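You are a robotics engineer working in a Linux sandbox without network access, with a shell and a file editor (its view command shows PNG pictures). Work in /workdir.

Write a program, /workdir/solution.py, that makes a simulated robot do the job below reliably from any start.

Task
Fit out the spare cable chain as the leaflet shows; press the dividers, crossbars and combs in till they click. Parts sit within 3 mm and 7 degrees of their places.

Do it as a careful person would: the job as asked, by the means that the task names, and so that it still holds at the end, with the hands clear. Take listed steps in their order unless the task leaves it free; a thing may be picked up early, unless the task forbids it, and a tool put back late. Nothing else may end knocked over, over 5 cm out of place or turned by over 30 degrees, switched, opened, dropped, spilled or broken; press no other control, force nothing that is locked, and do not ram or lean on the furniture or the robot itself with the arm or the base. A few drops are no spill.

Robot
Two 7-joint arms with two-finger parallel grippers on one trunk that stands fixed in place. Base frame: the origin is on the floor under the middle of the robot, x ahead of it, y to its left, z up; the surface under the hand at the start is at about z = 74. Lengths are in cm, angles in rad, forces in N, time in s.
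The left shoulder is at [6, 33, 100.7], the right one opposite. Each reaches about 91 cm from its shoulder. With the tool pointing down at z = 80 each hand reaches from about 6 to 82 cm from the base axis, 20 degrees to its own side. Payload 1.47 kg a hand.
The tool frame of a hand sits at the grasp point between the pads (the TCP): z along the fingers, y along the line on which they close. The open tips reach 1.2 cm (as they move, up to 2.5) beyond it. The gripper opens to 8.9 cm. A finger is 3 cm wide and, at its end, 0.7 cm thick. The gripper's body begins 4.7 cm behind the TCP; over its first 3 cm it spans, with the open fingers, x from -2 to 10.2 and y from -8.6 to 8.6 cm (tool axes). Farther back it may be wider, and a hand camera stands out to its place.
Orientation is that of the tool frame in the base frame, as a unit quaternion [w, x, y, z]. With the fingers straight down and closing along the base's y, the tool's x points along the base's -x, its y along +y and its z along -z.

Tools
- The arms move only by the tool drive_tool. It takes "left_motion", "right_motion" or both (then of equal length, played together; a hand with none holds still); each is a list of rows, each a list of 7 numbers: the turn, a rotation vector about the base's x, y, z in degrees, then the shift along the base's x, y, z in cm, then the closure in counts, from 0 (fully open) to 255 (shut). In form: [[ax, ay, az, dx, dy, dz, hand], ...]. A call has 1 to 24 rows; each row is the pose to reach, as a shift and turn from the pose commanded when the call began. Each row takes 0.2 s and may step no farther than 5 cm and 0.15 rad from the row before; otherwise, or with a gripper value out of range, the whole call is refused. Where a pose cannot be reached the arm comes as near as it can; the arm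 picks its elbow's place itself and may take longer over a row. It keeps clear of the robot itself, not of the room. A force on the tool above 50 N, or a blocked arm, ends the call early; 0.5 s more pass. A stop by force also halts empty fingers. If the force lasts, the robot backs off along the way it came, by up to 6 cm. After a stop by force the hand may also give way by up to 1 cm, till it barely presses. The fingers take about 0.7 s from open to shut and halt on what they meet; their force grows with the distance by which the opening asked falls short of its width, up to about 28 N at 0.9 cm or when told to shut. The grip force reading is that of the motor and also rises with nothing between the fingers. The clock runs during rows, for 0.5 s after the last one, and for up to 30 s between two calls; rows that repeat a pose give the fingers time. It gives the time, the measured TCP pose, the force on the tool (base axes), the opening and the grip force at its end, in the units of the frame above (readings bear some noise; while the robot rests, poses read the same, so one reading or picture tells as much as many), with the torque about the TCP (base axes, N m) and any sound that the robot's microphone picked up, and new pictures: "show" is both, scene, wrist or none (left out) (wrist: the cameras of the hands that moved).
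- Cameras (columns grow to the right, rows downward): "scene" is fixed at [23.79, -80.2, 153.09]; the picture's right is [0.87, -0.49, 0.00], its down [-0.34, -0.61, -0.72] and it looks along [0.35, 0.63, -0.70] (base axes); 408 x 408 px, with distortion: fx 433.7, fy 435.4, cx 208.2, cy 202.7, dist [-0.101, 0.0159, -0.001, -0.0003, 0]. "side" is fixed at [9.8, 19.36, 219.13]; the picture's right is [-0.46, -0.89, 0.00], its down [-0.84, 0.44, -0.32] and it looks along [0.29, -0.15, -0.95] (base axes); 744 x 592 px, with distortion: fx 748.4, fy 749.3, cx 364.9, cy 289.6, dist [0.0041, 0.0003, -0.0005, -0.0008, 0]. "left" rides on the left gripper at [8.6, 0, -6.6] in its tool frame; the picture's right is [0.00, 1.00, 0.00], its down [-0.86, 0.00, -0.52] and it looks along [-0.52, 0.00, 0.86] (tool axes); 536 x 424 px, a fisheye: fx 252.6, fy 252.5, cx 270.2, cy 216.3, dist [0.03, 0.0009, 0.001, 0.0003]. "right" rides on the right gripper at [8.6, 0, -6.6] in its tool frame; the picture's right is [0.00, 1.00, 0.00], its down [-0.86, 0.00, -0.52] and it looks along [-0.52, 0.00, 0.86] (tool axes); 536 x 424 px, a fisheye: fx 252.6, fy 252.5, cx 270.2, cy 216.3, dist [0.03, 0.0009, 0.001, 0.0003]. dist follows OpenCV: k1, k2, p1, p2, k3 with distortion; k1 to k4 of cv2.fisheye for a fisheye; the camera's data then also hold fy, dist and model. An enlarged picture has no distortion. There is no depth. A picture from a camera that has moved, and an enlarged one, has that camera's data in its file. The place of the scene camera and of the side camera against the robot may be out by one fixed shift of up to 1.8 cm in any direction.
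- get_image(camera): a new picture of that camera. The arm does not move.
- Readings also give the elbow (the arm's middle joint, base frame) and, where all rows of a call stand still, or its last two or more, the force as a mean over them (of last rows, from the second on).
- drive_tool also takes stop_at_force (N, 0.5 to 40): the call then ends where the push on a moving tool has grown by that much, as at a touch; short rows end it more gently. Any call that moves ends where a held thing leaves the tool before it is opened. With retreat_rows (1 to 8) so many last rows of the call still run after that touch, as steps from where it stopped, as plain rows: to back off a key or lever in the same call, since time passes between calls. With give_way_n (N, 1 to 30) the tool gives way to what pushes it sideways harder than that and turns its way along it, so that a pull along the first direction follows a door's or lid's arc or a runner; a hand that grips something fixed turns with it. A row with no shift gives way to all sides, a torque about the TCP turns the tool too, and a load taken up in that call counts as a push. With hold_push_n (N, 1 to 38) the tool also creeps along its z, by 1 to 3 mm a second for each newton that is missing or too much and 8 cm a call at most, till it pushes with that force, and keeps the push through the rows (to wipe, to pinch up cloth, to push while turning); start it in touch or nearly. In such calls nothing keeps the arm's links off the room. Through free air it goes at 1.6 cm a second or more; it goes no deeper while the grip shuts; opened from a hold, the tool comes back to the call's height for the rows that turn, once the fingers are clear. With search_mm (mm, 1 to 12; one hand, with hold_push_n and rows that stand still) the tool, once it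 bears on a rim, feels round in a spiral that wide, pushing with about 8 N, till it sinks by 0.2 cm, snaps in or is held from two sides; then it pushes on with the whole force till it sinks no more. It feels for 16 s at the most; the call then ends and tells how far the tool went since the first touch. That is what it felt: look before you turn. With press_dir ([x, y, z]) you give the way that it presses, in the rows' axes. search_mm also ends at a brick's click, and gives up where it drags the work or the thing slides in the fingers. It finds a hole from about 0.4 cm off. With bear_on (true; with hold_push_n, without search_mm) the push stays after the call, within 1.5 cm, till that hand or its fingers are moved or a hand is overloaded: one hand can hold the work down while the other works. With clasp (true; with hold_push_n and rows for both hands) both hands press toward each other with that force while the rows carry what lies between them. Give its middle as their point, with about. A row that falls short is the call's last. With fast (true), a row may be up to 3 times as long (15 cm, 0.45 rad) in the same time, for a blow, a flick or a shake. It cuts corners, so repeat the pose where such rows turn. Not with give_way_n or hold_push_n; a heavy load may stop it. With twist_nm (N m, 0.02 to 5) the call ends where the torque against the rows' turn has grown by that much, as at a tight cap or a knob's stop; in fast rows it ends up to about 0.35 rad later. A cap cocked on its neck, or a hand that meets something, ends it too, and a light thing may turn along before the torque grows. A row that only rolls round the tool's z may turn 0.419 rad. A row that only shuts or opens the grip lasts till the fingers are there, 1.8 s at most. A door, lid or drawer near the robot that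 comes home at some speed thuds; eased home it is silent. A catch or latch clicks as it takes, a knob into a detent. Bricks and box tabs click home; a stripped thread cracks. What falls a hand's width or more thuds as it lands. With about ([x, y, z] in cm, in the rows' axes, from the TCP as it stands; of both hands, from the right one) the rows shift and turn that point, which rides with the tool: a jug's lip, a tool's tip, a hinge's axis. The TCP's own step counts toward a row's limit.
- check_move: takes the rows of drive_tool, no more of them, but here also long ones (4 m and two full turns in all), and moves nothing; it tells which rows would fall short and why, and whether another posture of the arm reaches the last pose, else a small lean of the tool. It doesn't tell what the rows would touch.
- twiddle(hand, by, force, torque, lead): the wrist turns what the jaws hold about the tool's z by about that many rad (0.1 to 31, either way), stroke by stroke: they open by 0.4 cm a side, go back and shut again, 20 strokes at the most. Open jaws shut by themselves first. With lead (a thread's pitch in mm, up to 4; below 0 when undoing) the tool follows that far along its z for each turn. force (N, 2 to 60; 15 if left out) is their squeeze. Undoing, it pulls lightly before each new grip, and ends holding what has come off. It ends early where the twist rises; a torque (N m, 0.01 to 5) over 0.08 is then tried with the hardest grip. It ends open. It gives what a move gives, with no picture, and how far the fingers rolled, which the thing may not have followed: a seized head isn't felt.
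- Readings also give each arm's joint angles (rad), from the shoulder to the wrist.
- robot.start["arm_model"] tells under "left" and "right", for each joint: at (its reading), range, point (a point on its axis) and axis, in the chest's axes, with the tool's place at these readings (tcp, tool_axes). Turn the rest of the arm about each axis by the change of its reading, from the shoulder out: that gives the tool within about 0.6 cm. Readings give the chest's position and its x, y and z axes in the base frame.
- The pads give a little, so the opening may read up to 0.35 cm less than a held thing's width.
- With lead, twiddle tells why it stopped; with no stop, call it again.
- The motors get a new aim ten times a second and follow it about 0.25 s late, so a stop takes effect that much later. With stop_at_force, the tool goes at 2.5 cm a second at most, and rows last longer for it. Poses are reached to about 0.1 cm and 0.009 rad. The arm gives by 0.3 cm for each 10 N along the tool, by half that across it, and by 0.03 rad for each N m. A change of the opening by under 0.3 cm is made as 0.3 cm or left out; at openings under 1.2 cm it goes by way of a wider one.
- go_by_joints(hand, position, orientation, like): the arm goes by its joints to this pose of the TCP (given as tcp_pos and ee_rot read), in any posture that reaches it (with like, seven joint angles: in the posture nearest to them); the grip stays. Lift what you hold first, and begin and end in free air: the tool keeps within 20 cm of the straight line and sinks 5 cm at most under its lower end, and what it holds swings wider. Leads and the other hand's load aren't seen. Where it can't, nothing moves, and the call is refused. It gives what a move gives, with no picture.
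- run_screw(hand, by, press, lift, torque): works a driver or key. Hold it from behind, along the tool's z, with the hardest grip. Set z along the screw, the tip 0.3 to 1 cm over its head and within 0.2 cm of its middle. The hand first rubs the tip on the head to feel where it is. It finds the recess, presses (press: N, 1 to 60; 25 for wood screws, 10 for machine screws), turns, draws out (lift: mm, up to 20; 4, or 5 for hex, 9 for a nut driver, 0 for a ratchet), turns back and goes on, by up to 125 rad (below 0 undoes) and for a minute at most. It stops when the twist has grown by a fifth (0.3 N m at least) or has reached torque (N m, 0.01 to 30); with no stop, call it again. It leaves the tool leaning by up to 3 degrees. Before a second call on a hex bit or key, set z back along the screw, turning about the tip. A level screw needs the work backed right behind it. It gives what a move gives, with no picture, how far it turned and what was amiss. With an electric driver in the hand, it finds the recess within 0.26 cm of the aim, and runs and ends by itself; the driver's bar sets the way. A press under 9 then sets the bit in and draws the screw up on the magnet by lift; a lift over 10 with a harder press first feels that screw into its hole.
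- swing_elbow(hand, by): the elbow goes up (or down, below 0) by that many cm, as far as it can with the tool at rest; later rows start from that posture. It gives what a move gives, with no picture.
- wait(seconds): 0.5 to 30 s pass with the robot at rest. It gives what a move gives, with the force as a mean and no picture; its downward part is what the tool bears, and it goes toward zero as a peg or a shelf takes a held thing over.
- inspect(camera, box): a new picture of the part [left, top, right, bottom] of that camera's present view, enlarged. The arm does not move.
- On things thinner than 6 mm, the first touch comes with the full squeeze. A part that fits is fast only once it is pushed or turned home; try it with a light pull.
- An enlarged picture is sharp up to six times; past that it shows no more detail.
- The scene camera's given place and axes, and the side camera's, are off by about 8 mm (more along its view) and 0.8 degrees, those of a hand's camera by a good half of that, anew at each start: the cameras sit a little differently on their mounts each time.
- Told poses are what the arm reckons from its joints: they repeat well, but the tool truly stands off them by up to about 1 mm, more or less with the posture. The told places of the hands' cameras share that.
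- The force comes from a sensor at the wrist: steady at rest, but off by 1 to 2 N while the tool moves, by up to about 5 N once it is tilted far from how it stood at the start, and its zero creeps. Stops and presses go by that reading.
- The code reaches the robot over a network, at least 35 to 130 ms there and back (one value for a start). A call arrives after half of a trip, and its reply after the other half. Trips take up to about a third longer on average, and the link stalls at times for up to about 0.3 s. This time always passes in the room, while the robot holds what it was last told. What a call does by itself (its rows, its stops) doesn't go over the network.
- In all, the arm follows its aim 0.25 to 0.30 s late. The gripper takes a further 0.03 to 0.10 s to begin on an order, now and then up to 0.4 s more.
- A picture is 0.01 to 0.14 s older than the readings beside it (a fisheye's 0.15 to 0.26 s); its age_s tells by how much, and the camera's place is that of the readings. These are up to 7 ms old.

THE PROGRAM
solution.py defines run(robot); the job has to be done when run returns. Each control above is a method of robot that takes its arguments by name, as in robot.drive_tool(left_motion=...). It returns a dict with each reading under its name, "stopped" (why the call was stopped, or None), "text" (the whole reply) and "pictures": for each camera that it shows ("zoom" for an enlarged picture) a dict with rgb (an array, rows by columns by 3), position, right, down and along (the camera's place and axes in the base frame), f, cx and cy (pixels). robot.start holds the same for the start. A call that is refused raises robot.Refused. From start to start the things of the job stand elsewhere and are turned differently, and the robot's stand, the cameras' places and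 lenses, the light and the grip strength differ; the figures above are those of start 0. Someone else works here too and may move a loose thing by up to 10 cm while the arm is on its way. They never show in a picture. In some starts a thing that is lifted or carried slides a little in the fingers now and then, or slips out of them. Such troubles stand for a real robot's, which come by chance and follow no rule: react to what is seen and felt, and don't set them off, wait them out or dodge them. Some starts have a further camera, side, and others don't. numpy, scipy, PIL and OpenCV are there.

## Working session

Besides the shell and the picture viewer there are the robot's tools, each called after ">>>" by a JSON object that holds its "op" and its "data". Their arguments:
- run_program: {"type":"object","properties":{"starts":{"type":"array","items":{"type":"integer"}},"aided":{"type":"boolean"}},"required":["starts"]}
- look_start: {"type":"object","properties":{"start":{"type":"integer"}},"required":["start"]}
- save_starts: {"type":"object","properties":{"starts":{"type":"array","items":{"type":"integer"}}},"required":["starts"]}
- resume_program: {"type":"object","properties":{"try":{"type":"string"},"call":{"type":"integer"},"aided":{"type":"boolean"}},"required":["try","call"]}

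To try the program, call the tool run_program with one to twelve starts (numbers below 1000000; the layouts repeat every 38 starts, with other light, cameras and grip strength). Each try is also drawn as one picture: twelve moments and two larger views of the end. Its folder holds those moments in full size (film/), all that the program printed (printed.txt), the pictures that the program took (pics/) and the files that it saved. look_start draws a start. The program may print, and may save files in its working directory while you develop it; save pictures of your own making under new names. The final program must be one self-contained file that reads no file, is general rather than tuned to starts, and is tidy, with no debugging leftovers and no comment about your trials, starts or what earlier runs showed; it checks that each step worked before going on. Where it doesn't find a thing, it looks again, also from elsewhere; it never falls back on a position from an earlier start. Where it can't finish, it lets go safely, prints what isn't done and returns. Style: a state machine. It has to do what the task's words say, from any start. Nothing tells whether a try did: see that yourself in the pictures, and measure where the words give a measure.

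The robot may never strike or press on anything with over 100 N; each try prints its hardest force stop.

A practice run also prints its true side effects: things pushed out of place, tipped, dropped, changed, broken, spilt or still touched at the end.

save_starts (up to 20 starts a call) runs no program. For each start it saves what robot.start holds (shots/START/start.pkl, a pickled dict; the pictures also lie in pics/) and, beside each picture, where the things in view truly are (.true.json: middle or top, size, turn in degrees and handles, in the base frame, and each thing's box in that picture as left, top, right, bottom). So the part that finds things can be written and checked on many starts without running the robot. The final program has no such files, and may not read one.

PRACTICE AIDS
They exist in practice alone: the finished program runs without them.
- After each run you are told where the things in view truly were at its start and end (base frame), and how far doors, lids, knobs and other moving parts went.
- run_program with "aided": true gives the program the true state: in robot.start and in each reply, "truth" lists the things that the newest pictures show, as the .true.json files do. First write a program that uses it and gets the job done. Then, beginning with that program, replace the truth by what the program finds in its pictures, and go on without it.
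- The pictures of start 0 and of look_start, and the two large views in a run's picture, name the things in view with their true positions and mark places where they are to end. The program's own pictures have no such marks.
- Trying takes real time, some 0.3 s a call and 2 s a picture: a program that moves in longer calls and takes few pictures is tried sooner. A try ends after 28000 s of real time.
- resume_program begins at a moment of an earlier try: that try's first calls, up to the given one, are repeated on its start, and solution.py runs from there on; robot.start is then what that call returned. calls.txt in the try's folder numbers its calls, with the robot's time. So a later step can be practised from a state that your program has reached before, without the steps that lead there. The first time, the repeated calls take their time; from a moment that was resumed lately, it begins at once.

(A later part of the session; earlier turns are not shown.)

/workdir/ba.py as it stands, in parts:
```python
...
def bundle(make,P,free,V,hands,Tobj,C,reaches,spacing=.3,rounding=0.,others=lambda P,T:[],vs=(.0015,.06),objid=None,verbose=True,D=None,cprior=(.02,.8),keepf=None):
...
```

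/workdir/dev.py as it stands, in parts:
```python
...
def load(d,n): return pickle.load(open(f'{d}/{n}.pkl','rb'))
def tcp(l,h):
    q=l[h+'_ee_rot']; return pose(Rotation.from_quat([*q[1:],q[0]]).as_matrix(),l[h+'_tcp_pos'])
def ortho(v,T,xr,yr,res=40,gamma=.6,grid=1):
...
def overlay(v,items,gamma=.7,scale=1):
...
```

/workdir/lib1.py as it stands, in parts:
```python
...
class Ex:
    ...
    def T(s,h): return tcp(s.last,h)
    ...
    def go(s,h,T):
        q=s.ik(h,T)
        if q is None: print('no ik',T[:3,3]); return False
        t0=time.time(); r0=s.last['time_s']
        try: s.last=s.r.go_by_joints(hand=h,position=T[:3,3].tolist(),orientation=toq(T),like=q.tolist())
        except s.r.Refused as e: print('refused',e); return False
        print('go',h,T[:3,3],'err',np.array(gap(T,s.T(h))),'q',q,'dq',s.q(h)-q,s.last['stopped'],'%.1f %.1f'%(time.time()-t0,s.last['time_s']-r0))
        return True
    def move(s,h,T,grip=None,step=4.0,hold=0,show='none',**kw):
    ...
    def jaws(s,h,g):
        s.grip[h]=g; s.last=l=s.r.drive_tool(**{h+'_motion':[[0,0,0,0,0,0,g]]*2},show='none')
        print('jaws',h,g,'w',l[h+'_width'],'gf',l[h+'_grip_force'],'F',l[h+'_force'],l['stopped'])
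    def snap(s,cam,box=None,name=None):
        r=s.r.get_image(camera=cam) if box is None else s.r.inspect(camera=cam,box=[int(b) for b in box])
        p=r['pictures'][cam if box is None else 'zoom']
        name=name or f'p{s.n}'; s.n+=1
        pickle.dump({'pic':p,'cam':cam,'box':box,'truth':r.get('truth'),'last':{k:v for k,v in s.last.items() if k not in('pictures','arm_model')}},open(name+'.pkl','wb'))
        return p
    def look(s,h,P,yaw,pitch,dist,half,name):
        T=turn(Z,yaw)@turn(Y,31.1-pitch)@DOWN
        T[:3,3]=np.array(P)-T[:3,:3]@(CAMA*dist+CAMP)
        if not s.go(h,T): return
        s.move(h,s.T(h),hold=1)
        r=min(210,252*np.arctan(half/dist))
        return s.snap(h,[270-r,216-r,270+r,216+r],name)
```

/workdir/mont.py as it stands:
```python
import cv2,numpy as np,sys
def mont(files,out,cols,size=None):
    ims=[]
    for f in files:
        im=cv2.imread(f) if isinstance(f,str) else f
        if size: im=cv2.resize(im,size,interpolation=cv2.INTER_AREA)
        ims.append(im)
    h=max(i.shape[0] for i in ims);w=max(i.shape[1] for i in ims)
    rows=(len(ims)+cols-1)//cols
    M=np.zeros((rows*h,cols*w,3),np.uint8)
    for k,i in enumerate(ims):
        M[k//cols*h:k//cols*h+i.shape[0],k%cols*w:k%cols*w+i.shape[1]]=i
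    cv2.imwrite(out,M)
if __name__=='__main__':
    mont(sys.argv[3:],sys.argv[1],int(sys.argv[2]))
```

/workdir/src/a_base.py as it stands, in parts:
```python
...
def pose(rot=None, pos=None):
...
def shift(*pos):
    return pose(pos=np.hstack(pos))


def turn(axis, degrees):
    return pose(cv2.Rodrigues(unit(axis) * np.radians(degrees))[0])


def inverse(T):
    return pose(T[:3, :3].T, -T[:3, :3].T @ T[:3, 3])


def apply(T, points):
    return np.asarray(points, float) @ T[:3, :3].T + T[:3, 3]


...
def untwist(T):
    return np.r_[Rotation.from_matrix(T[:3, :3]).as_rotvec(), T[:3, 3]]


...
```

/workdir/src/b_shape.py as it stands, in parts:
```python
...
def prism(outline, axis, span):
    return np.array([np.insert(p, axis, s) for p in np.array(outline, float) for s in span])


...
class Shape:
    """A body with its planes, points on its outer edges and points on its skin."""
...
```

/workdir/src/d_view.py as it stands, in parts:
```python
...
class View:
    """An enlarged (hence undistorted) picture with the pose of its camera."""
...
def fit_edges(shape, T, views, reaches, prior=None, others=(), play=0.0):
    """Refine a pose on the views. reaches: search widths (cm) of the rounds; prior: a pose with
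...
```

View /workdir/v/a.png

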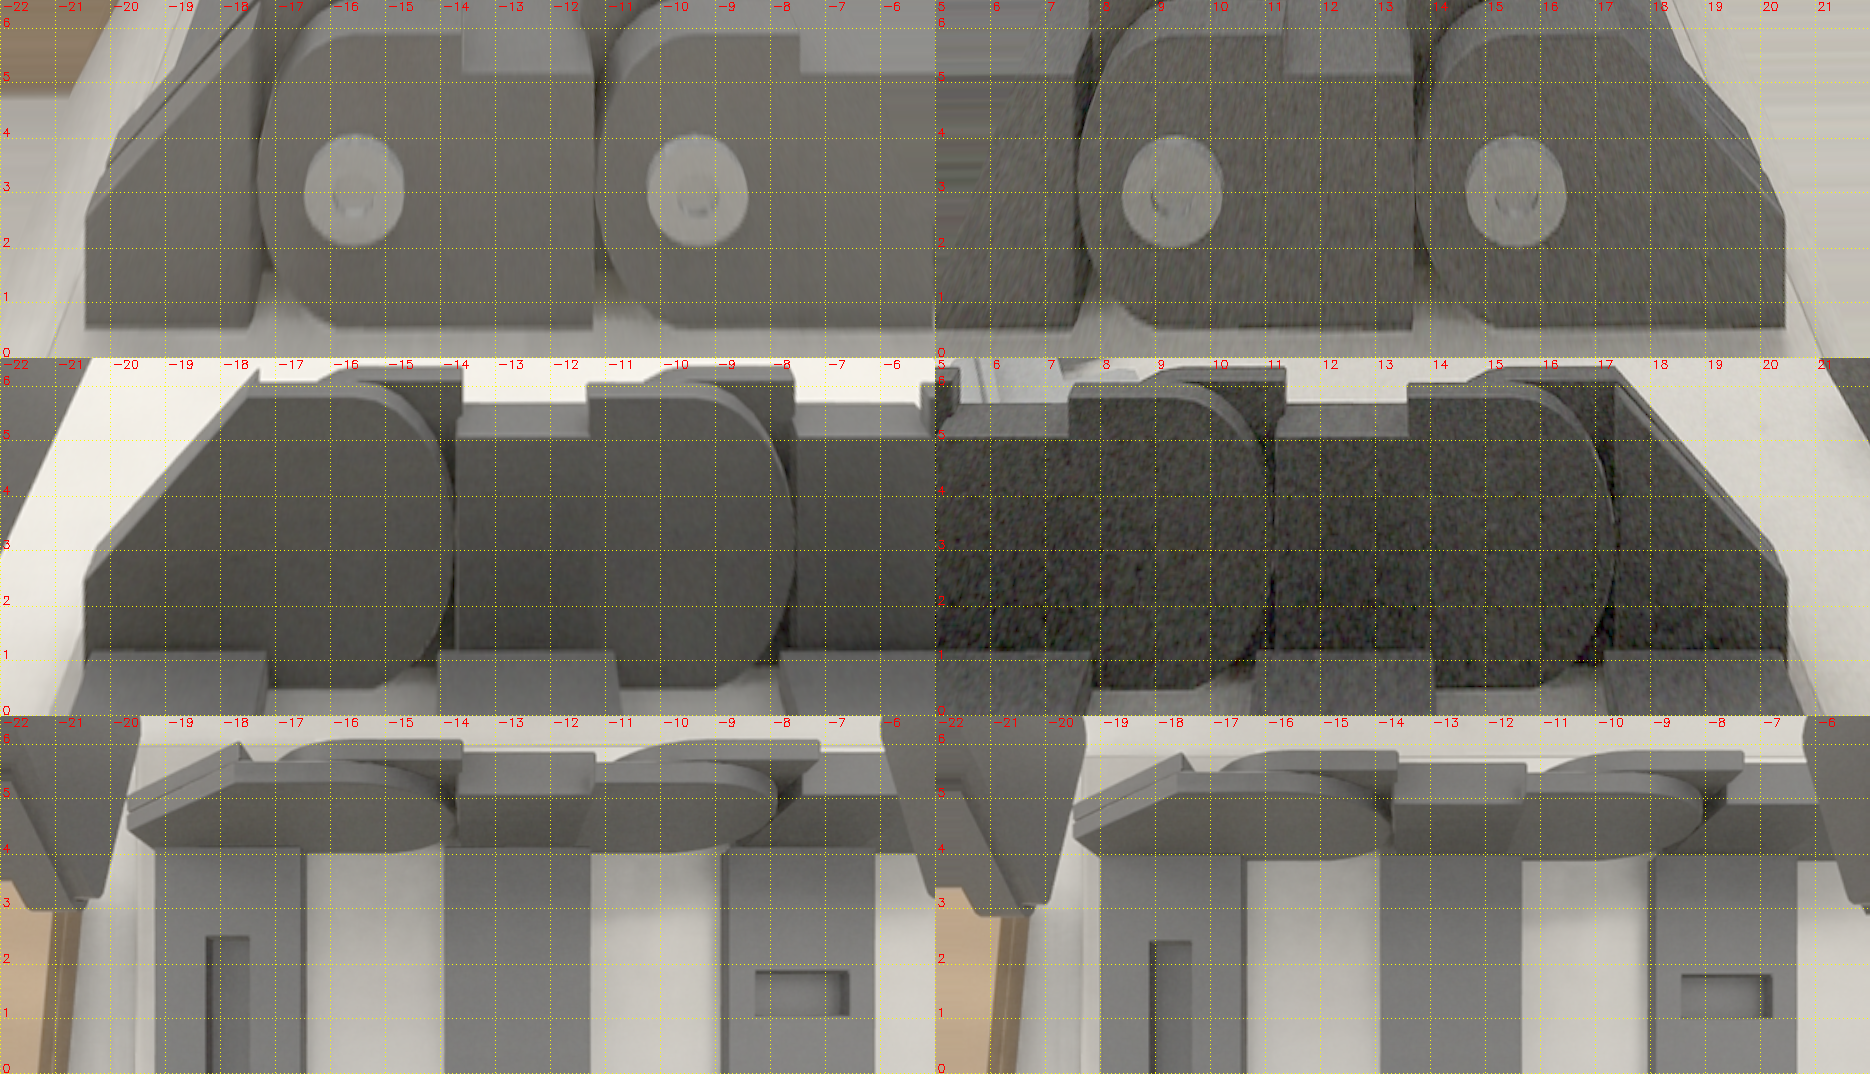

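```bash
cd /workdir; cat > solution.py <<'E'
exec(open('/workdir/lib1.py').read())
def run(robot):
    x=Ex(robot)
    x.go('left',shift(35,45,100)@turn(Z,180)@DOWN)
    for nm,P,hf,L in (('d',[59.9,-48.2,74.5],4,[(180,0),(180,40),(0,45),(90,40),(-90,40),(30,60)]),('c',[70.6,-16.9,74.6],6,[(180,0),(180,40),(0,50),(90,40),(-90,40),(30,60)]),
                   ('s',[69,-31,76],7,[(180,0),(180,40),(0,50),(90,40),(-90,40)]),('h',[62.2,-30.7,75],15,[(180,0),(180,40),(0,50),(90,40),(-90,40)]),('k',[71,0,75],16,[(180,0),(0,50),(90,40),(30,50)])):
        for i,(yaw,pitch) in enumerate(L): x.look('right',P,yaw,pitch,20 if hf<10 else 30,hf,f'{nm}{i}')
    x.look('right',[88,0,88],0,60,40,35,'L0')
    x.look('right',[88,0,88],50,50,40,35,'L1')
    x.go('right',shift(35,-45,100)@turn(Z,180)@DOWN)
    for i,(yaw,pitch) in enumerate([(180,0),(180,40),(0,60),(90,50),(-90,50),(-30,65)]): x.look('left',[58.1,41.7,74.7],yaw,pitch,20,7.5,f'b{i}')
    x.go('left',shift(35,45,100)@turn(Z,180)@DOWN)
    for j,yaw in enumerate((90,180,270)):
        x.go('right',shift(42,-5,95)@turn(Z,yaw)@DOWN)
        x.look('left',[42,-5,101],-90,85,32,16,f'g{j}w')
        for g in ((0,100,180,255) if j==0 else (180,)):
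            x.jaws('right',g); x.move('right',x.T('right'),hold=1)
            x.snap('left',[200,190,340,330],f'g{j}_{g}')
        x.jaws('right',0)
        x.go('left',shift(35,45,100)@turn(Z,180)@DOWN)
    h='right'; T=shift(55,-10,90)@turn(Z,180)@DOWN
    x.go(h,T)
    print('small moves')
    tot=np.zeros(6)
    for d in [[0]*6]*2+[[0,0,0,.03,0,0]]*4+[[0,0,0,-.03,0,0]]*4+[[0,0,0,0,.05,0]]*3+[[0,0,0,0,0,-1]]*2+[[0,0,0,0,0,2]]+[[0,.3,0,0,0,0]]*2+[[0,0,.3,0,0,0]]*2+[[0]*6]*2:
        tot+=d
        l=x.last=robot.drive_tool(right_motion=[list(d)+[0]],show='none')
        e=inverse(shift(*T[:3,3]))@x.T(h)@inverse(pose(T[:3,:3]))
        p=x.snap(h,[220,166,320,266],f'm{x.n}')
        print(tot,'|',np.degrees(untwist(e)[:3]),e[:3,3],p['position']-T[:3,3],p['along'],l['chest position'])
E
```

```text
(no output)
```

>>> {"op": "run_program", "data": {"starts": [13], "aided": true}}

```text
start 13: the program ran to its end; ended at 225 s after 177 calls; force stops 0; side effects: none; picture: runs/006_start13/film.png
truly, at the start (base frame, cm): chain shelf middle [69.3, -28.0, 76.1], turned -95.0 degrees; chain shelf middle [68.7, -34.6, 76.1], turned -95.0 degrees; chain divider middle [44.0, 4.2, 74.4], turned -150.0 degrees; chain divider middle [30.6, -17.1, 74.4], turned -103.0 degrees; chain divider middle [77.3, -5.5, 74.4], turned -3.0 degrees; chain divider middle [59.9, -48.2, 74.4], turned 62.0 degrees; chain crossbar middle [34.1, 25.8, 74.7], turned 72.0 degrees; chain crossbar middle [45.8, 31.1, 74.7], turned 179.0 degrees; chain crossbar middle [58.1, 41.7, 74.7], turned 57.0 degrees; chain crossbar middle [77.7, 25.0, 74.7], turned 96.0 degrees; chain crossbar middle [62.4, 25.7, 74.7], turned -83.0 degrees; tie comb middle [72.9, 15.6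, 74.6], turned -87.0 degrees; tie comb middle [70.6, -16.9, 74.6], turned 67.0 degrees; divider holder middle [62.2, -30.7, 74.9], turned -95.0 degrees; comb holder middle [71.0, 0.0, 74.8], turned -90.0 degrees
truly, at the end (base frame, cm): chain shelf middle [69.3, -28.0, 76.1], turned -95.0 degrees; chain shelf middle [68.7, -34.6, 76.1], turned -95.0 degrees; chain divider middle [44.0, 4.2, 74.4], turned -150.0 degrees; chain divider middle [30.6, -17.1, 74.4], turned -103.0 degrees; chain divider middle [77.3, -5.5, 74.4], turned -3.0 degrees; chain divider middle [59.9, -48.2, 74.4], turned 62.0 degrees; chain crossbar middle [34.1, 25.8, 74.7], turned 72.0 degrees; chain crossbar middle [45.8, 31.1, 74.7], turned 179.0 degrees; chain crossbar middle [58.1, 41.7, 74.7], turned 57.0 degrees; chain crossbar middle [77.7, 25.0, 74.7], turned 96.0 degrees; chain crossbar middle [62.4, 25.7, 74.7], turned -83.0 degrees; tie comb middle [72.9, 15.6, 74.6], turned -87.0 degrees; tie comb middle [70.6, -16.9, 74.6], turned 67.0 degrees; comb holder middle [71.0, 0.0, 74.8], turned -90.0 degrees; divider holder middle [62.2, -30.7, 74.9], turned -95.0 degrees; cable chain leaflet middle [91.1, -0.8, 87.3], turned -88.0 degrees
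.63] [-0.52  0.   -0.86] [0.01, -0.0, 100.71]
[0.   0.   0.   0.06 0.   0.  ] | [0.34 0.11 0.11] [ 0.03 -0.03  0.05] [ 8.86 -0.13  6.63] [-0.52  0.   -0.86] [0.01, -0.0, 100.71]
[0.   0.   0.   0.09 0.   0.  ] | [0.34 0.11 0.11] [0.1  0.01 0.01] [ 8.9  -0.05  6.61] [-0.52  0.   -0.85] [0.01, -0.0, 100.71]
[0.   0.   0.   0.12 0.   0.  ] | [0.34 0.11 0.11] [0.11 0.01 0.03] [ 8.9  -0.06  6.63] [-0.52  0.   -0.86] [0.01, -0.0, 100.71]
[0.   0.   0.   0.09 0.   0.  ] | [0.34 0.11 0.11] [0.11 0.01 0.02] [ 8.9  -0.06  6.63] [-0.52  0.   -0.86] [0.01, -0.0, 100.71]
[0.   0.   0.   0.06 0.   0.  ] | [0.34 0.11 0.11] [0.11 0.01 0.02] [ 8.9  -0.06  6.63] [-0.52  0.   -0.86] [0.01, -0.0, 100.71]
[0.   0.   0.   0.03 0.   0.  ] | [0.34 0.11 0.11] [-0.02 -0.03  0.07] [ 8.75 -0.11  6.66] [-0.52  0.   -0.86] [0.01, -0.0, 100.71]
[0. 0. 0. 0. 0. 0.] | [0.34 0.11 0.11] [-0.02 -0.04  0.04] [ 8.75 -0.12  6.63] [-0.52  0.   -0.86] [0.01, -0.0, 100.71]
[0.   0.   0.   0.   0.05 0.  ] | [0.34 0.11 0.11] [0.01 0.08 0.02] [8.79 0.   6.62] [-0.52  0.   -0.85] [0.01, -0.0, 100.71]
[0.  0.  0.  0.  0.1 0. ] | [0.34 0.11 0.11] [0.02 0.08 0.03] [ 8.8  -0.01  6.64] [-0.52  0.   -0.86] [0.01, -0.0, 100.71]
[0.   0.   0.   0.   0.15 0.  ] | [0.34 0.11 0.11] [-0.01  0.22  0.03] [8.76 0.13 6.63] [-0.52  0.   -0.86] [0.01, -0.0, 100.71]
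[ 0.    0.    0.    0.    0.15 -1.  ] | [0.23 0.23 0.11] [-0.05  0.15 -1.05] [8.74 0.07 5.56] [-0.52  0.   -0.85] [0.01, -0.0, 100.71]
[ 0.    0.    0.    0.    0.15 -2.  ] | [0.34 0.11 0.11] [-0.03  0.18 -1.93] [8.77 0.11 4.67] [-0.52  0.   -0.86] [0.01, -0.0, 100.71]
[0.   0.   0.   0.   0.15 0.  ] | [0.   0.11 0.11] [ 0.    0.07 -0.06] [8.75 0.06 6.56] [-0.52 -0.   -0.86] [0.01, -0.0, 100.71]
[0.   0.3  0.   0.   0.15 0.  ] | [-0.11  0.11  0.11] [ 0.02  0.11 -0.05] [8.77 0.07 6.57] [-0.52 -0.   -0.86] [0.01, -0.0, 100.71]
[0.   0.6  0.   0.   0.15 0.  ] | [0.23 0.46 0.11] [ 0.    0.12 -0.06] [8.81 0.05 6.48] [-0.52  0.   -0.85] [0.01, -0.0, 100.71]
[0.   0.6  0.3  0.   0.15 0.  ] | [0.23 0.46 0.11] [ 0.    0.12 -0.03] [8.81 0.05 6.51] [-0.52  0.   -0.85] [0.01, -0.0, 100.71]
[0.   0.6  0.6  0.   0.15 0.  ] | [0.23 0.46 0.57] [-0.01  0.12 -0.04] [8.82 0.14 6.52] [-0.52 -0.   -0.85] [0.01, -0.0, 100.71]
[0.   0.6  0.6  0.   0.15 0.  ] | [0.23 0.46 0.57] [-0.01  0.12 -0.04] [8.82 0.14 6.52] [-0.52 -0.   -0.85] [0.01, -0.0, 100.71]
[0.   0.6  0.6  0.   0.15 0.  ] | [0.23 0.46 0.57] [-0.01  0.12 -0.04] [8.82 0.14 6.52] [-0.52 -0.   -0.85] [0.01, -0.0, 100.71]
```

```bash
cd /workdir; grep -E 'refused|no ik' runs/006_start13/printed.txt; cat > t.py <<'E'
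exec(open('/workdir/dev.py').read())
P,T,C,D=pickle.load(open('chain13.pkl','rb'))
d='runs/006_start13'; ims=[]
def G(n,F,xr,yr,res):
    r=load(d,n); v=View(r['pic'],C['left']); T=tcp(r['last'],'right'); print(n,apply(inverse(T),v.eye),r['last']['right_width'])
    return ortho(v,T@F,xr,yr,res,.5,1 if res>30 else 2)
ims=[G('g0w',pose(np.c_[Y,Z,X]),(-14,14),(-18,5),22),G('g1w',pose(np.c_[X,Z,-Y]),(-14,14),(-18,5),22),G('g2w',pose(np.c_[Y,Z,X]),(-14,14),(-18,5),22)]
mont(ims,'v/a.png',3)
ims=[G('g0_0',pose(np.c_[Y,Z,X],[1.5,0,0]),(-1,9),(-7,3),60),G('g0_180',pose(np.c_[Y,Z,X],[1.5,0,0]),(-1,9),(-7,3),60),G('g1_180',pose(np.c_[X,Z,-Y],[0,-1.8,0]),(-5,5),(-7,3),60)]
mont(ims,'v/b.png',3)
mont([cv2.imread('v/a.png'),cv2.imread('v/b.png')],'v/a.png',1)
E
python3 t.py
```

```text
no ik [ 73.95 -16.9   84.72]
no ik [59.99 -6.36 90.81]
no ik [ 74.9  -15.61 110.24]
g0w [-31.317   0.006  -9.049] 8.89
g1w [ -0.147 -31.247  -9.218] 8.89
g2w [31.301 -0.015 -9.158] 8.89
g0_0 [-31.317   0.006  -9.049] 8.89
g0_180 [-31.317   0.006  -9.049] 2.59
g1_180 [ -0.147 -31.247  -9.218] 2.55
```

View /workdir/v/a.png

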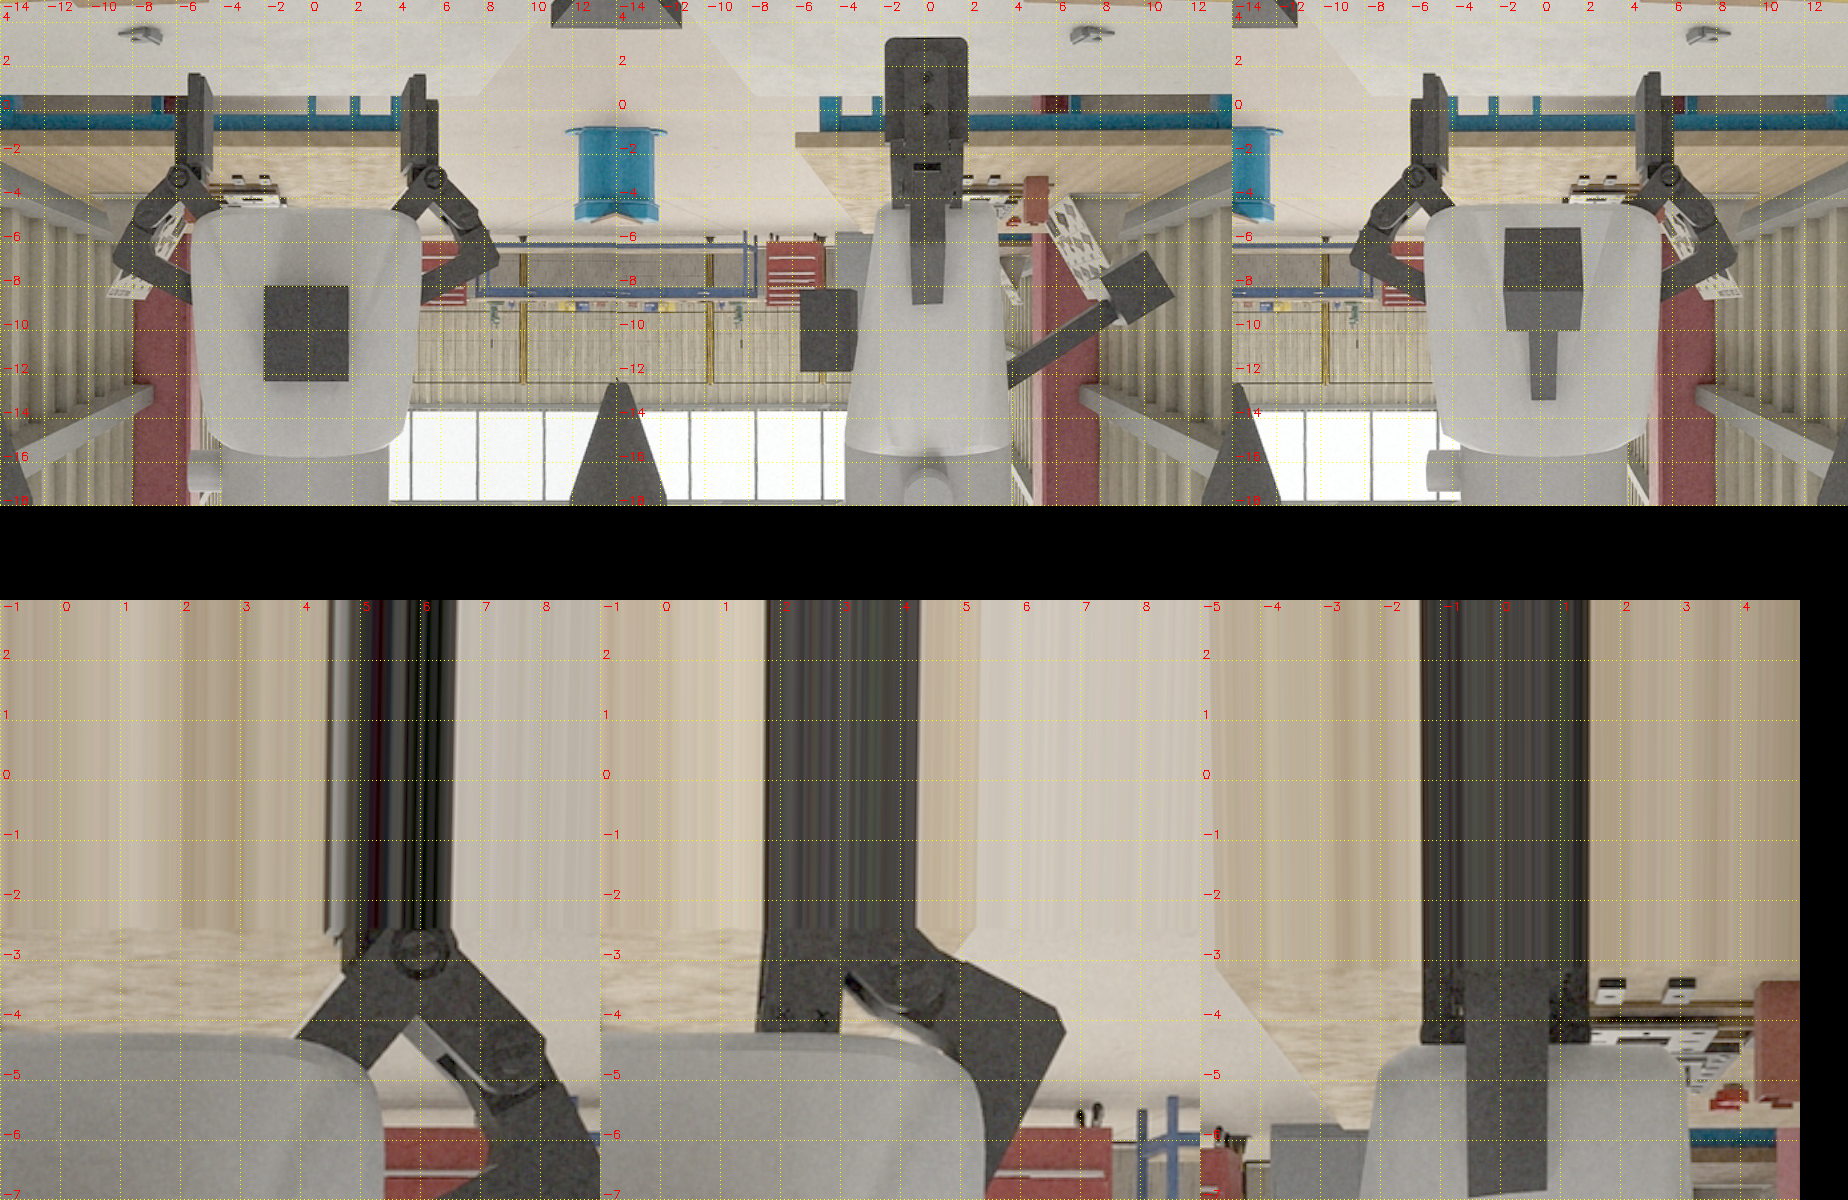

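```bash
cd /workdir; cat > solution.py <<'E'
exec(open('/workdir/lib1.py').read())
def run(robot):
    x=Ex(robot)
    x.go('left',shift(35,45,100)@turn(Z,180)@DOWN)
    for j,yaw in enumerate((90,180)):
        x.go('right',shift(42,-5,95)@turn(Z,yaw)@DOWN)
        x.look('left',[42,-5,96],-90,85,24,8,f'g{j}w')
        for g in ((0,100,180,255) if j==0 else (180,)):
            x.jaws('right',g); x.move('right',x.T('right'),hold=1)
            x.snap('left',[195,141,345,291],f'g{j}_{g}')
        x.jaws('right',0)
        x.go('left',shift(35,45,100)@turn(Z,180)@DOWN)
    for h,s in (('right',-1),('left',1)):
        x.go(h,shift(22,40*s,84)@turn(Z,s*-60)@turn(Y,20)@DOWN)
        for g in (0,60,120,180,230,255):
            x.jaws(h,g); x.move(h,x.T(h),hold=1)
            x.snap(h,[95,170,445,424],f'f{h}{g}')
            if g in (0,180,255): x.snap(h,[95,230,275,410] if g==0 else [210,230,330,350],f'z{h}{g}')
        x.jaws(h,0)
E
```

```text
(no output)
```

>>> {"op": "run_program", "data": {"starts": [13], "aided": true}}

```text
start 13: the program ran to its end; ended at 77 s after 74 calls; force stops 0; side effects: none; picture: runs/007_start13/film.png
truly, at the start (base frame, cm): chain shelf middle [69.3, -28.0, 76.1], turned -95.0 degrees; chain shelf middle [68.7, -34.6, 76.1], turned -95.0 degrees; chain divider middle [44.0, 4.2, 74.4], turned -150.0 degrees; chain divider middle [30.6, -17.1, 74.4], turned -103.0 degrees; chain divider middle [77.3, -5.5, 74.4], turned -3.0 degrees; chain divider middle [59.9, -48.2, 74.4], turned 62.0 degrees; chain crossbar middle [34.1, 25.8, 74.7], turned 72.0 degrees; chain crossbar middle [45.8, 31.1, 74.7], turned 179.0 degrees; chain crossbar middle [58.1, 41.7, 74.7], turned 57.0 degrees; chain crossbar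 middle [77.7, 25.0, 74.7], turned 96.0 degrees; chain crossbar middle [62.4, 25.7, 74.7], turned -83.0 degrees; tie comb middle [72.9, 15.6, 74.6], turned -87.0 degrees; tie comb middle [70.6, -16.9, 74.6], turned 67.0 degrees; divider holder middle [62.2, -30.7, 74.9], turned -95.0 degrees; comb holder middle [71.0, 0.0, 74.8], turned -90.0 degrees
truly, at the end (base frame, cm): chain shelf middle [69.3, -28.0, 76.1], turned -95.0 degrees; chain shelf middle [68.7, -34.6, 76.1], turned -95.0 degrees; chain divider middle [44.0, 4.2, 74.4], turned -150.0 degrees; chain divider middle [30.6, -17.1, 74.4], turned -103.0 degrees; chain divider middle [77.3, -5.5, 74.4], turned -3.0 degrees; chain divider middle [59.9, -48.2, 74.4], turned 62.0 degrees; chain crossbar middle [34.1, 25.8, 74.7], turned 72.0 degrees; chain crossbar middle [45.8, 31.1, 74.7], turned 179.0 degrees; chain crossbar middle [58.1, 41.7, 74.7], turned 57.0 degrees; chain crossbar middle [77.7, 25.0, 74.7], turned 96.0 degrees; chain crossbar middle [62.4, 25.7, 74.7], turned -83.0 degrees; tie comb middle [72.9, 15.6, 74.6], turned -87.0 degrees; tie comb middle [70.6, -16.9, 74.6], turned 67.0 degrees; divider holder middle [62.2, -30.7, 74.9], turned -95.0 degrees
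0 w 6.75 gf 0.0 F [0.4, 0.2, -0.2] None
mv right [ 22.03 -40.    84.01] at [ 22.03 -40.    84.01] ang 0.00 q [-0.24 -0.89  0.26  3.11 -0.13  1.06  2.08] F [0.3, 0.4, -0.1] w 6.75 gf 0.0 None 0.2 1.0
jaws right 120 w 4.69 gf 0.0 F [0.2, 0.2, -0.2] None
mv right [ 22.03 -40.    84.01] at [ 22.03 -40.    84.01] ang 0.00 q [-0.24 -0.89  0.26  3.11 -0.13  1.06  2.08] F [0.2, 0.4, 0.0] w 4.69 gf 0.1 None 0.2 1.1
jaws right 180 w 2.55 gf 0.1 F [0.4, 0.5, -0.2] None
mv right [ 22.03 -40.    84.01] at [ 22.03 -40.    84.01] ang 0.11 q [-0.24 -0.89  0.26  3.11 -0.13  1.06  2.08] F [0.1, 0.2, -0.2] w 2.55 gf 0.0 None 0.2 1.0
jaws right 230 w 0.94 gf 0.1 F [0.2, 0.3, -0.2] None
mv right [ 22.03 -40.    84.01] at [ 22.03 -40.    84.01] ang 0.11 q [-0.24 -0.89  0.26  3.11 -0.13  1.06  2.08] F [0.2, 0.0, -0.3] w 0.94 gf 0.2 None 0.2 1.0
jaws right 255 w 0.0 gf 22.7 F [0.2, 0.3, -0.1] None
mv right [ 22.03 -40.    84.01] at [ 22.03 -40.    84.01] ang 0.11 q [-0.24 -0.89  0.26  3.11 -0.13  1.06  2.08] F [0.5, 0.0, -0.1] w 0.0 gf 22.9 None 0.3 1.0
jaws right 0 w 8.89 gf 0.0 F [0.1, 0.3, -0.4] None
go left [22. 40. 84.] err [0.07 0.09] q [-0.23 -0.89  0.24  3.11 -0.15  1.07  2.09] dq [-0.01 -0.    0.02  0.    0.01 -0.   -0.01] None 0.9 3.6
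jaws left 0 w 8.89 gf 0.1 F [0.4, -0.2, 0.0] None
mv left [21.99 39.99 83.96] at [21.98 39.99 83.96] ang 0.00 q [-0.24 -0.9   0.26  3.11 -0.13  1.06  2.08] F [0.4, 0.0, 0.0] w 8.89 gf 0.0 None 0.2 1.0
jaws left 60 w 6.79 gf 0.2 F [0.3, 0.0, 0.1] None
mv left [21.98 39.99 83.96] at [21.98 39.99 83.96] ang 0.00 q [-0.24 -0.9   0.26  3.11 -0.13  1.06  2.08] F [0.5, -0.1, 0.0] w 6.79 gf 0.0 None 0.2 1.0
jaws left 120 w 4.69 gf 0.1 F [0.5, 0.1, 0.1] None
mv left [21.98 39.99 83.96] at [21.98 39.99 83.96] ang 0.00 q [-0.24 -0.9   0.26  3.11 -0.13  1.06  2.08] F [0.5, 0.1, 0.0] w 4.69 gf 0.0 None 0.3 1.0
jaws left 180 w 2.59 gf 0.0 F [0.4, 0.1, 0.2] None
mv left [21.98 39.99 83.96] at [21.98 39.99 83.96] ang 0.00 q [-0.24 -0.9   0.26  3.11 -0.13  1.06  2.08] F [0.5, 0.2, 0.0] w 2.59 gf 0.1 None 0.2 1.0
jaws left 230 w 0.8 gf 0.1 F [0.5, 0.0, 0.0] None
mv left [21.98 39.99 83.96] at [21.98 39.99 83.96] ang 0.00 q [-0.24 -0.9   0.26  3.11 -0.13  1.06  2.08] F [0.7, 0.0, 0.0] w 0.8 gf 0.1 None 0.2 1.0
jaws left 255 w 0.0 gf 22.5 F [0.4, 0.1, 0.1] None
mv left [21.98 39.99 83.96] at [21.98 39.99 83.96] ang 0.00 q [-0.24 -0.9   0.26  3.11 -0.13  1.06  2.08] F [0.5, -0.1, 0.0] w 0.0 gf 22.8 None 0.2 1.0
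jaws left 0 w 8.89 gf 0.0 F [0.6, 0.1, 0.0] None
```

```bash
cd /workdir; cat > t.py <<'E'
exec(open('/workdir/dev.py').read())
P,T,C,D=pickle.load(open('chain13.pkl','rb'))
d='runs/007_start13'; ims=[]
def G(n,F,xr,yr,res):
    r=load(d,n); v=View(r['pic'],C['left']); T=tcp(r['last'],'right'); print(n,apply(inverse(T),v.eye),r['last']['right_width'])
    return ortho(v,T@F,xr,yr,res,.5,1 if res>30 else 2)
ims=[G('g0_0',pose(np.c_[Y,Z,X],[-1.5,0,0]),(-1,8),(-5,4),60),G('g0_180',pose(np.c_[Y,Z,X],[-1.5,0,0]),(-3,6),(-5,4),60),G('g1_180',pose(np.c_[X,Z,-Y],[0,-1.8,0]),(-4.5,4.5),(-5,4),60)]
ims+=[(255*(load(d,n)['pic']['rgb'][...,::-1]/255)**.5).astype(np.uint8) for n in ('zright0','zright180','fright60')]
mont(ims,'v/a.png',3)
E
python3 t.py
```

```text
g0_0 [-23.244   0.031  -3.485] 8.89
g0_180 [-23.244   0.031  -3.485] 2.59
g1_180 [  0.005 -23.337  -3.471] 2.55
```

View /workdir/v/a.png

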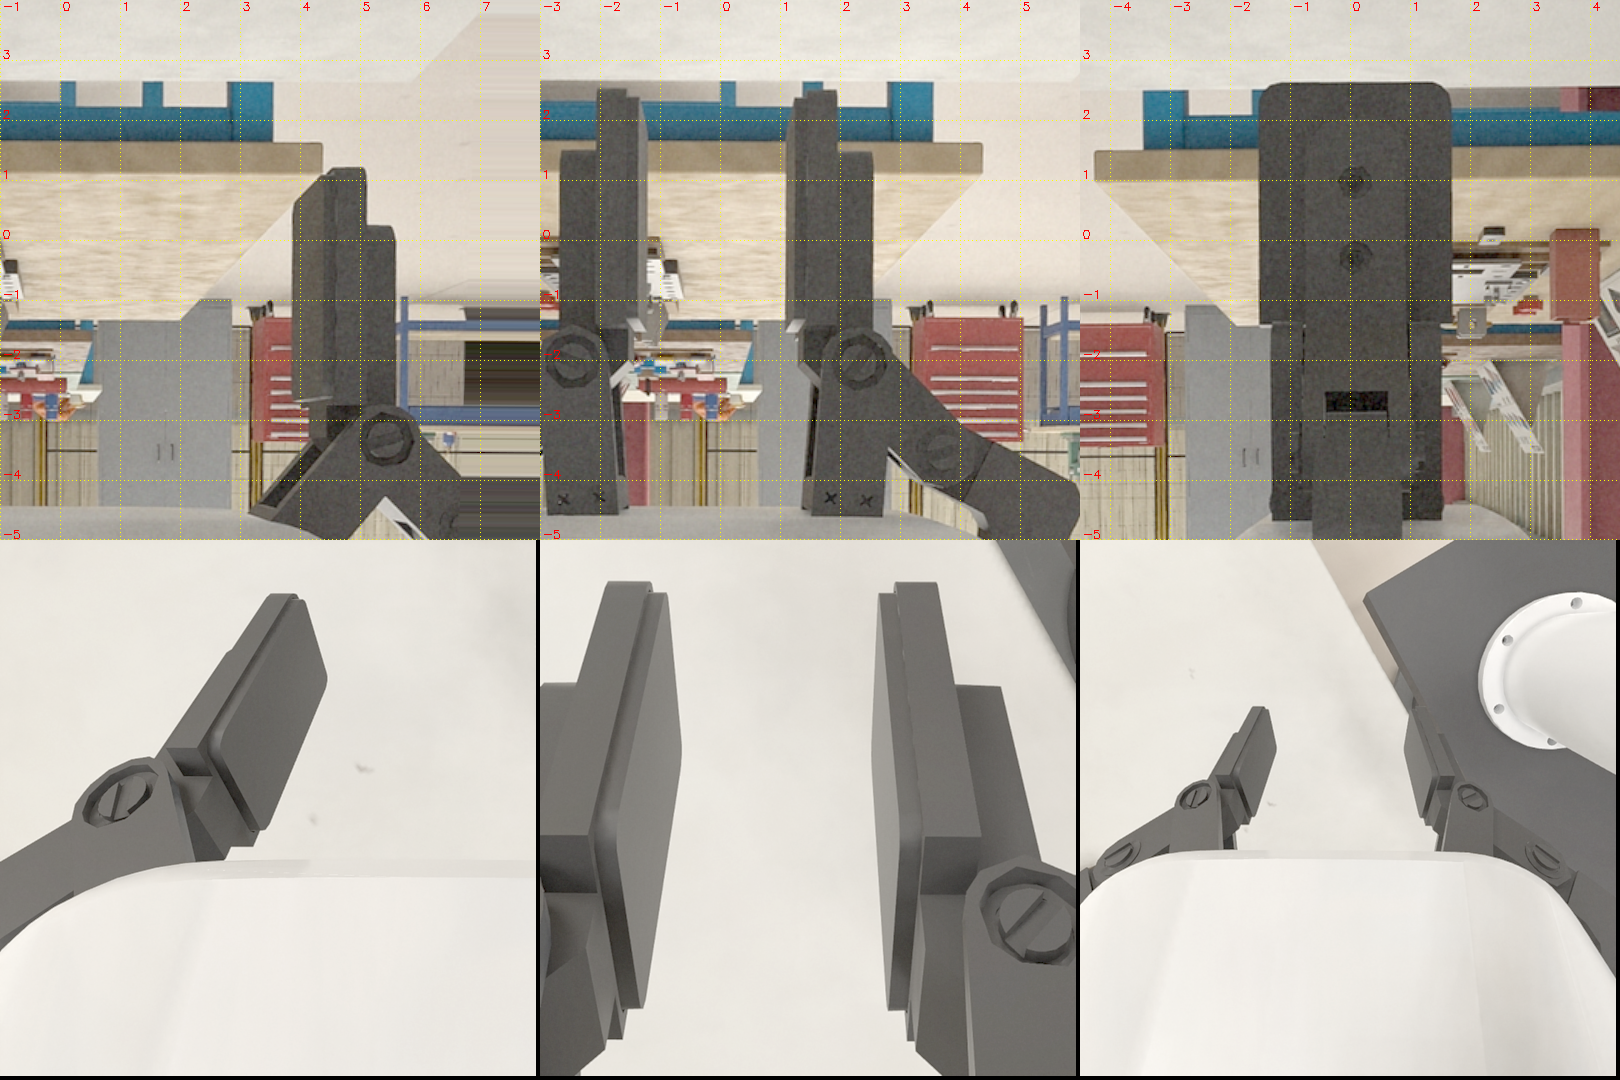

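```bash
cd /workdir; cat > t.py <<'E'
exec(open('/workdir/ba.py').read())
_,_,C,_=pickle.load(open('chain13.pkl','rb'))
d='runs/006_start13'
def div(p):
    h=p['h']/2; w=p['w']/2; a=-h+p['ph']; b=a+p['fh']; n=p['nw']/2
    S=[box(p['px'],p['py'],(-h,a)),box(p['fw'],p['ft'],(a,b)),box(2*w,p['t'],(b,p['nz']))]
    for s in(-1,1): S.append(prism([(s*n,p['nz']),(s*w,p['nz']),(s*w,h),(s*(n+p['cx']),h),(s*n,h-p['cz'])],1,(-p['t']/2,p['t']/2)))
    return S
def comb(p):
    h=p['h']/2; a=-h+p['ph']; b=a+p['bh']
    S=[box(p['px'],p['py'],(-h,a)),box(p['t'],p['l'],(a,b))]
    for k in range(-3,4):
        y=k*p['pitch']; S+=[box(p['tt'],(y-p['tw']/2,y+p['tw']/2),(b,h-p['ch'])),box(p['ct'],(y-p['cw']/2,y+p['cw']/2),(h-p['ch'],h))]
    return S
def bar(p):
    return [box(p['w'],p['l'],(.7-p['t'],.7))]+[box(p['fw'],(s*p['f0'],s*p['f1']),(.7-p['h'],.7-p['t'])) for s in(-1,1)]
def shelf(p):
    return [box(p['w'],p['bl'],p['t'])]+[box(p['tw'],(s*p['bl']/2,s*p['l']/2),p['t']) for s in(-1,1)]
ims=[]
for nm,mk,P,pos,base,rd in [('d',div,dict(h=4.4,w=2.6,ph=.6,fh=.3,px=2,py=.9,fw=2.6,ft=1.2,t=.4,nz=.3,nw=1.1,cx=.25,cz=.4),[59.9,-48.2,74.4],turn(X,97),.03),
   ('c',comb,dict(h=3.8,ph=.6,bh=1.1,px=.9,py=6,t=1.2,l=8.8,pitch=1.3,tt=1,tw=.55,ch=.3,ct=1.2,cw=1),[70.6,-16.9,74.6],turn(Y,90),.05),
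   ('b',bar,dict(w=2.2,l=11.6,t=.7,h=1.4,fw=1.8,f0=4.3,f1=4.9),[58.1,41.7,74.7],np.eye(4),.06),
   ('s',shelf,dict(w=2.4,bl=3,t=.4,tw=1,l=5.2),[69.3,-28,76.1],np.eye(4),.03)]:
    R=[load(d,f[len(d)+1:-4]) for f in sorted(glob.glob(f'{d}/{nm}?.pkl'))]
    V=[View(r['pic'],C[r['cam']]) for r in R]
    sh=Shape(mk(P),.15,rd)
    f=max((fit_edges(sh,shift(*pos)@turn(Z,a)@base,V[:2],[.4,.3,.2,.1],play=.05) for a in range(0,360,15)),key=lambda f:f.score)
    f=fit_edges(sh,f.T,V,[.2,.1,.1],play=.05); print(nm,f.score)
    P,T,_,D=bundle(mk,P,list(P),V,[r['cam'] for r in R],[f.T],C,[.2,.15,.1,.1,.05,.05],spacing=.1,rounding=rd,cprior=(1,10) ) if 0 else (None,)*4
    for v,r in zip(V,R): v.told=v.told@C[r['cam']]
    P=dict(zip(*zip(*{'d':dict(h=4.4,w=2.6,ph=.6,fh=.3,px=2,py=.9,fw=2.6,ft=1.2,t=.4,nz=.3,nw=1.1,cx=.25,cz=.4),'c':dict(h=3.8,ph=.6,bh=1.1,px=.9,py=6,t=1.2,l=8.8,pitch=1.3,tt=1,tw=.55,ch=.3,ct=1.2,cw=1),'b':dict(w=2.2,l=11.6,t=.7,h=1.4,fw=1.8,f0=4.3,f1=4.9),'s':dict(w=2.4,bl=3,t=.4,tw=1,l=5.2)}[nm].items())))
    P,T,_,D=bundle(mk,P,list(P),V,['a']*len(R),[f.T],{'a':np.eye(4)},[.2,.15,.1,.1,.05,.05],spacing=.1,rounding=rd,cprior=(.002,.05))
    sh=Shape(mk(P),.05,rd)
    ims+=[overlay(v,[(sh,T[0])])[60:480,30:500] for v in (V[1],V[2],V[-1])]
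mont(ims,'v/a.png',3)
E
python3 t.py
```

```text
d 0.5328575293381824
{'h': '4.577(0.023)', 'w': '2.585(0.012)', 'ph': '0.702(0.016)', 'fh': '0.191(0.012)', 'px': '2.080(0.030)', 'py': '0.573(0.033)', 'fw': '2.582(0.026)', 'ft': '0.866(0.021)', 't': '0.497(0.012)', 'nz': '0.475(0.011)', 'nw': '1.090(0.010)', 'cx': '0.216(0.014)', 'cz': '0.406(0.036)'}
med [0.66 0.36 0.71 0.67 0.66 1.06]
obj [  1.485   0.909   0.819  59.965 -48.34   74.367]
a [ 0.001  0.001  0.    -0.004  0.011 -0.   ]
c 0.4528562819692884
{'h': '3.778(0.017)', 'ph': '0.585(0.007)', 'bh': '1.207(0.008)', 'px': '0.804(0.023)', 'py': '5.965(0.033)', 't': '1.120(0.015)', 'l': '8.789(0.038)', 'pitch': '1.301(0.005)', 'tt': '1.182(0.013)', 'tw': '0.603(0.005)', 'ch': '0.406(0.006)', 'ct': '1.162(0.011)', 'cw': '0.980(0.007)'}
med [0.23 0.31 0.22 0.28 0.46]
obj [  1.498   0.998  -1.488  70.783 -17.1    74.643]
a [ 0.001  0.001 -0.    -0.007  0.02  -0.001]
b 0.7574432881090069
{'w': '2.169(0.009)', 'l': '11.601(0.043)', 't': '0.630(0.006)', 'h': '1.392(0.017)', 'fw': '1.819(0.027)', 'f0': '4.387(0.023)', 'f1': '4.874(0.024)'}
med [0.18 0.4  0.24 0.16 0.13 0.13]
obj [-0.001 -0.001  0.993 58.121 41.684 74.646]
a [-0.     0.    -0.    -0.017  0.006  0.001]
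s 0.9278464589163873
{'w': '2.406(0.011)', 'bl': '3.005(0.015)', 't': '0.372(0.008)', 'tw': '0.999(0.007)', 'l': '5.192(0.023)'}
med [0.16 0.24 0.12 0.08 0.09]
obj [ -0.     -0.003   1.485  69.396 -28.144  76.112]
a [ 0.     0.001  0.    -0.     0.008 -0.   ]
```

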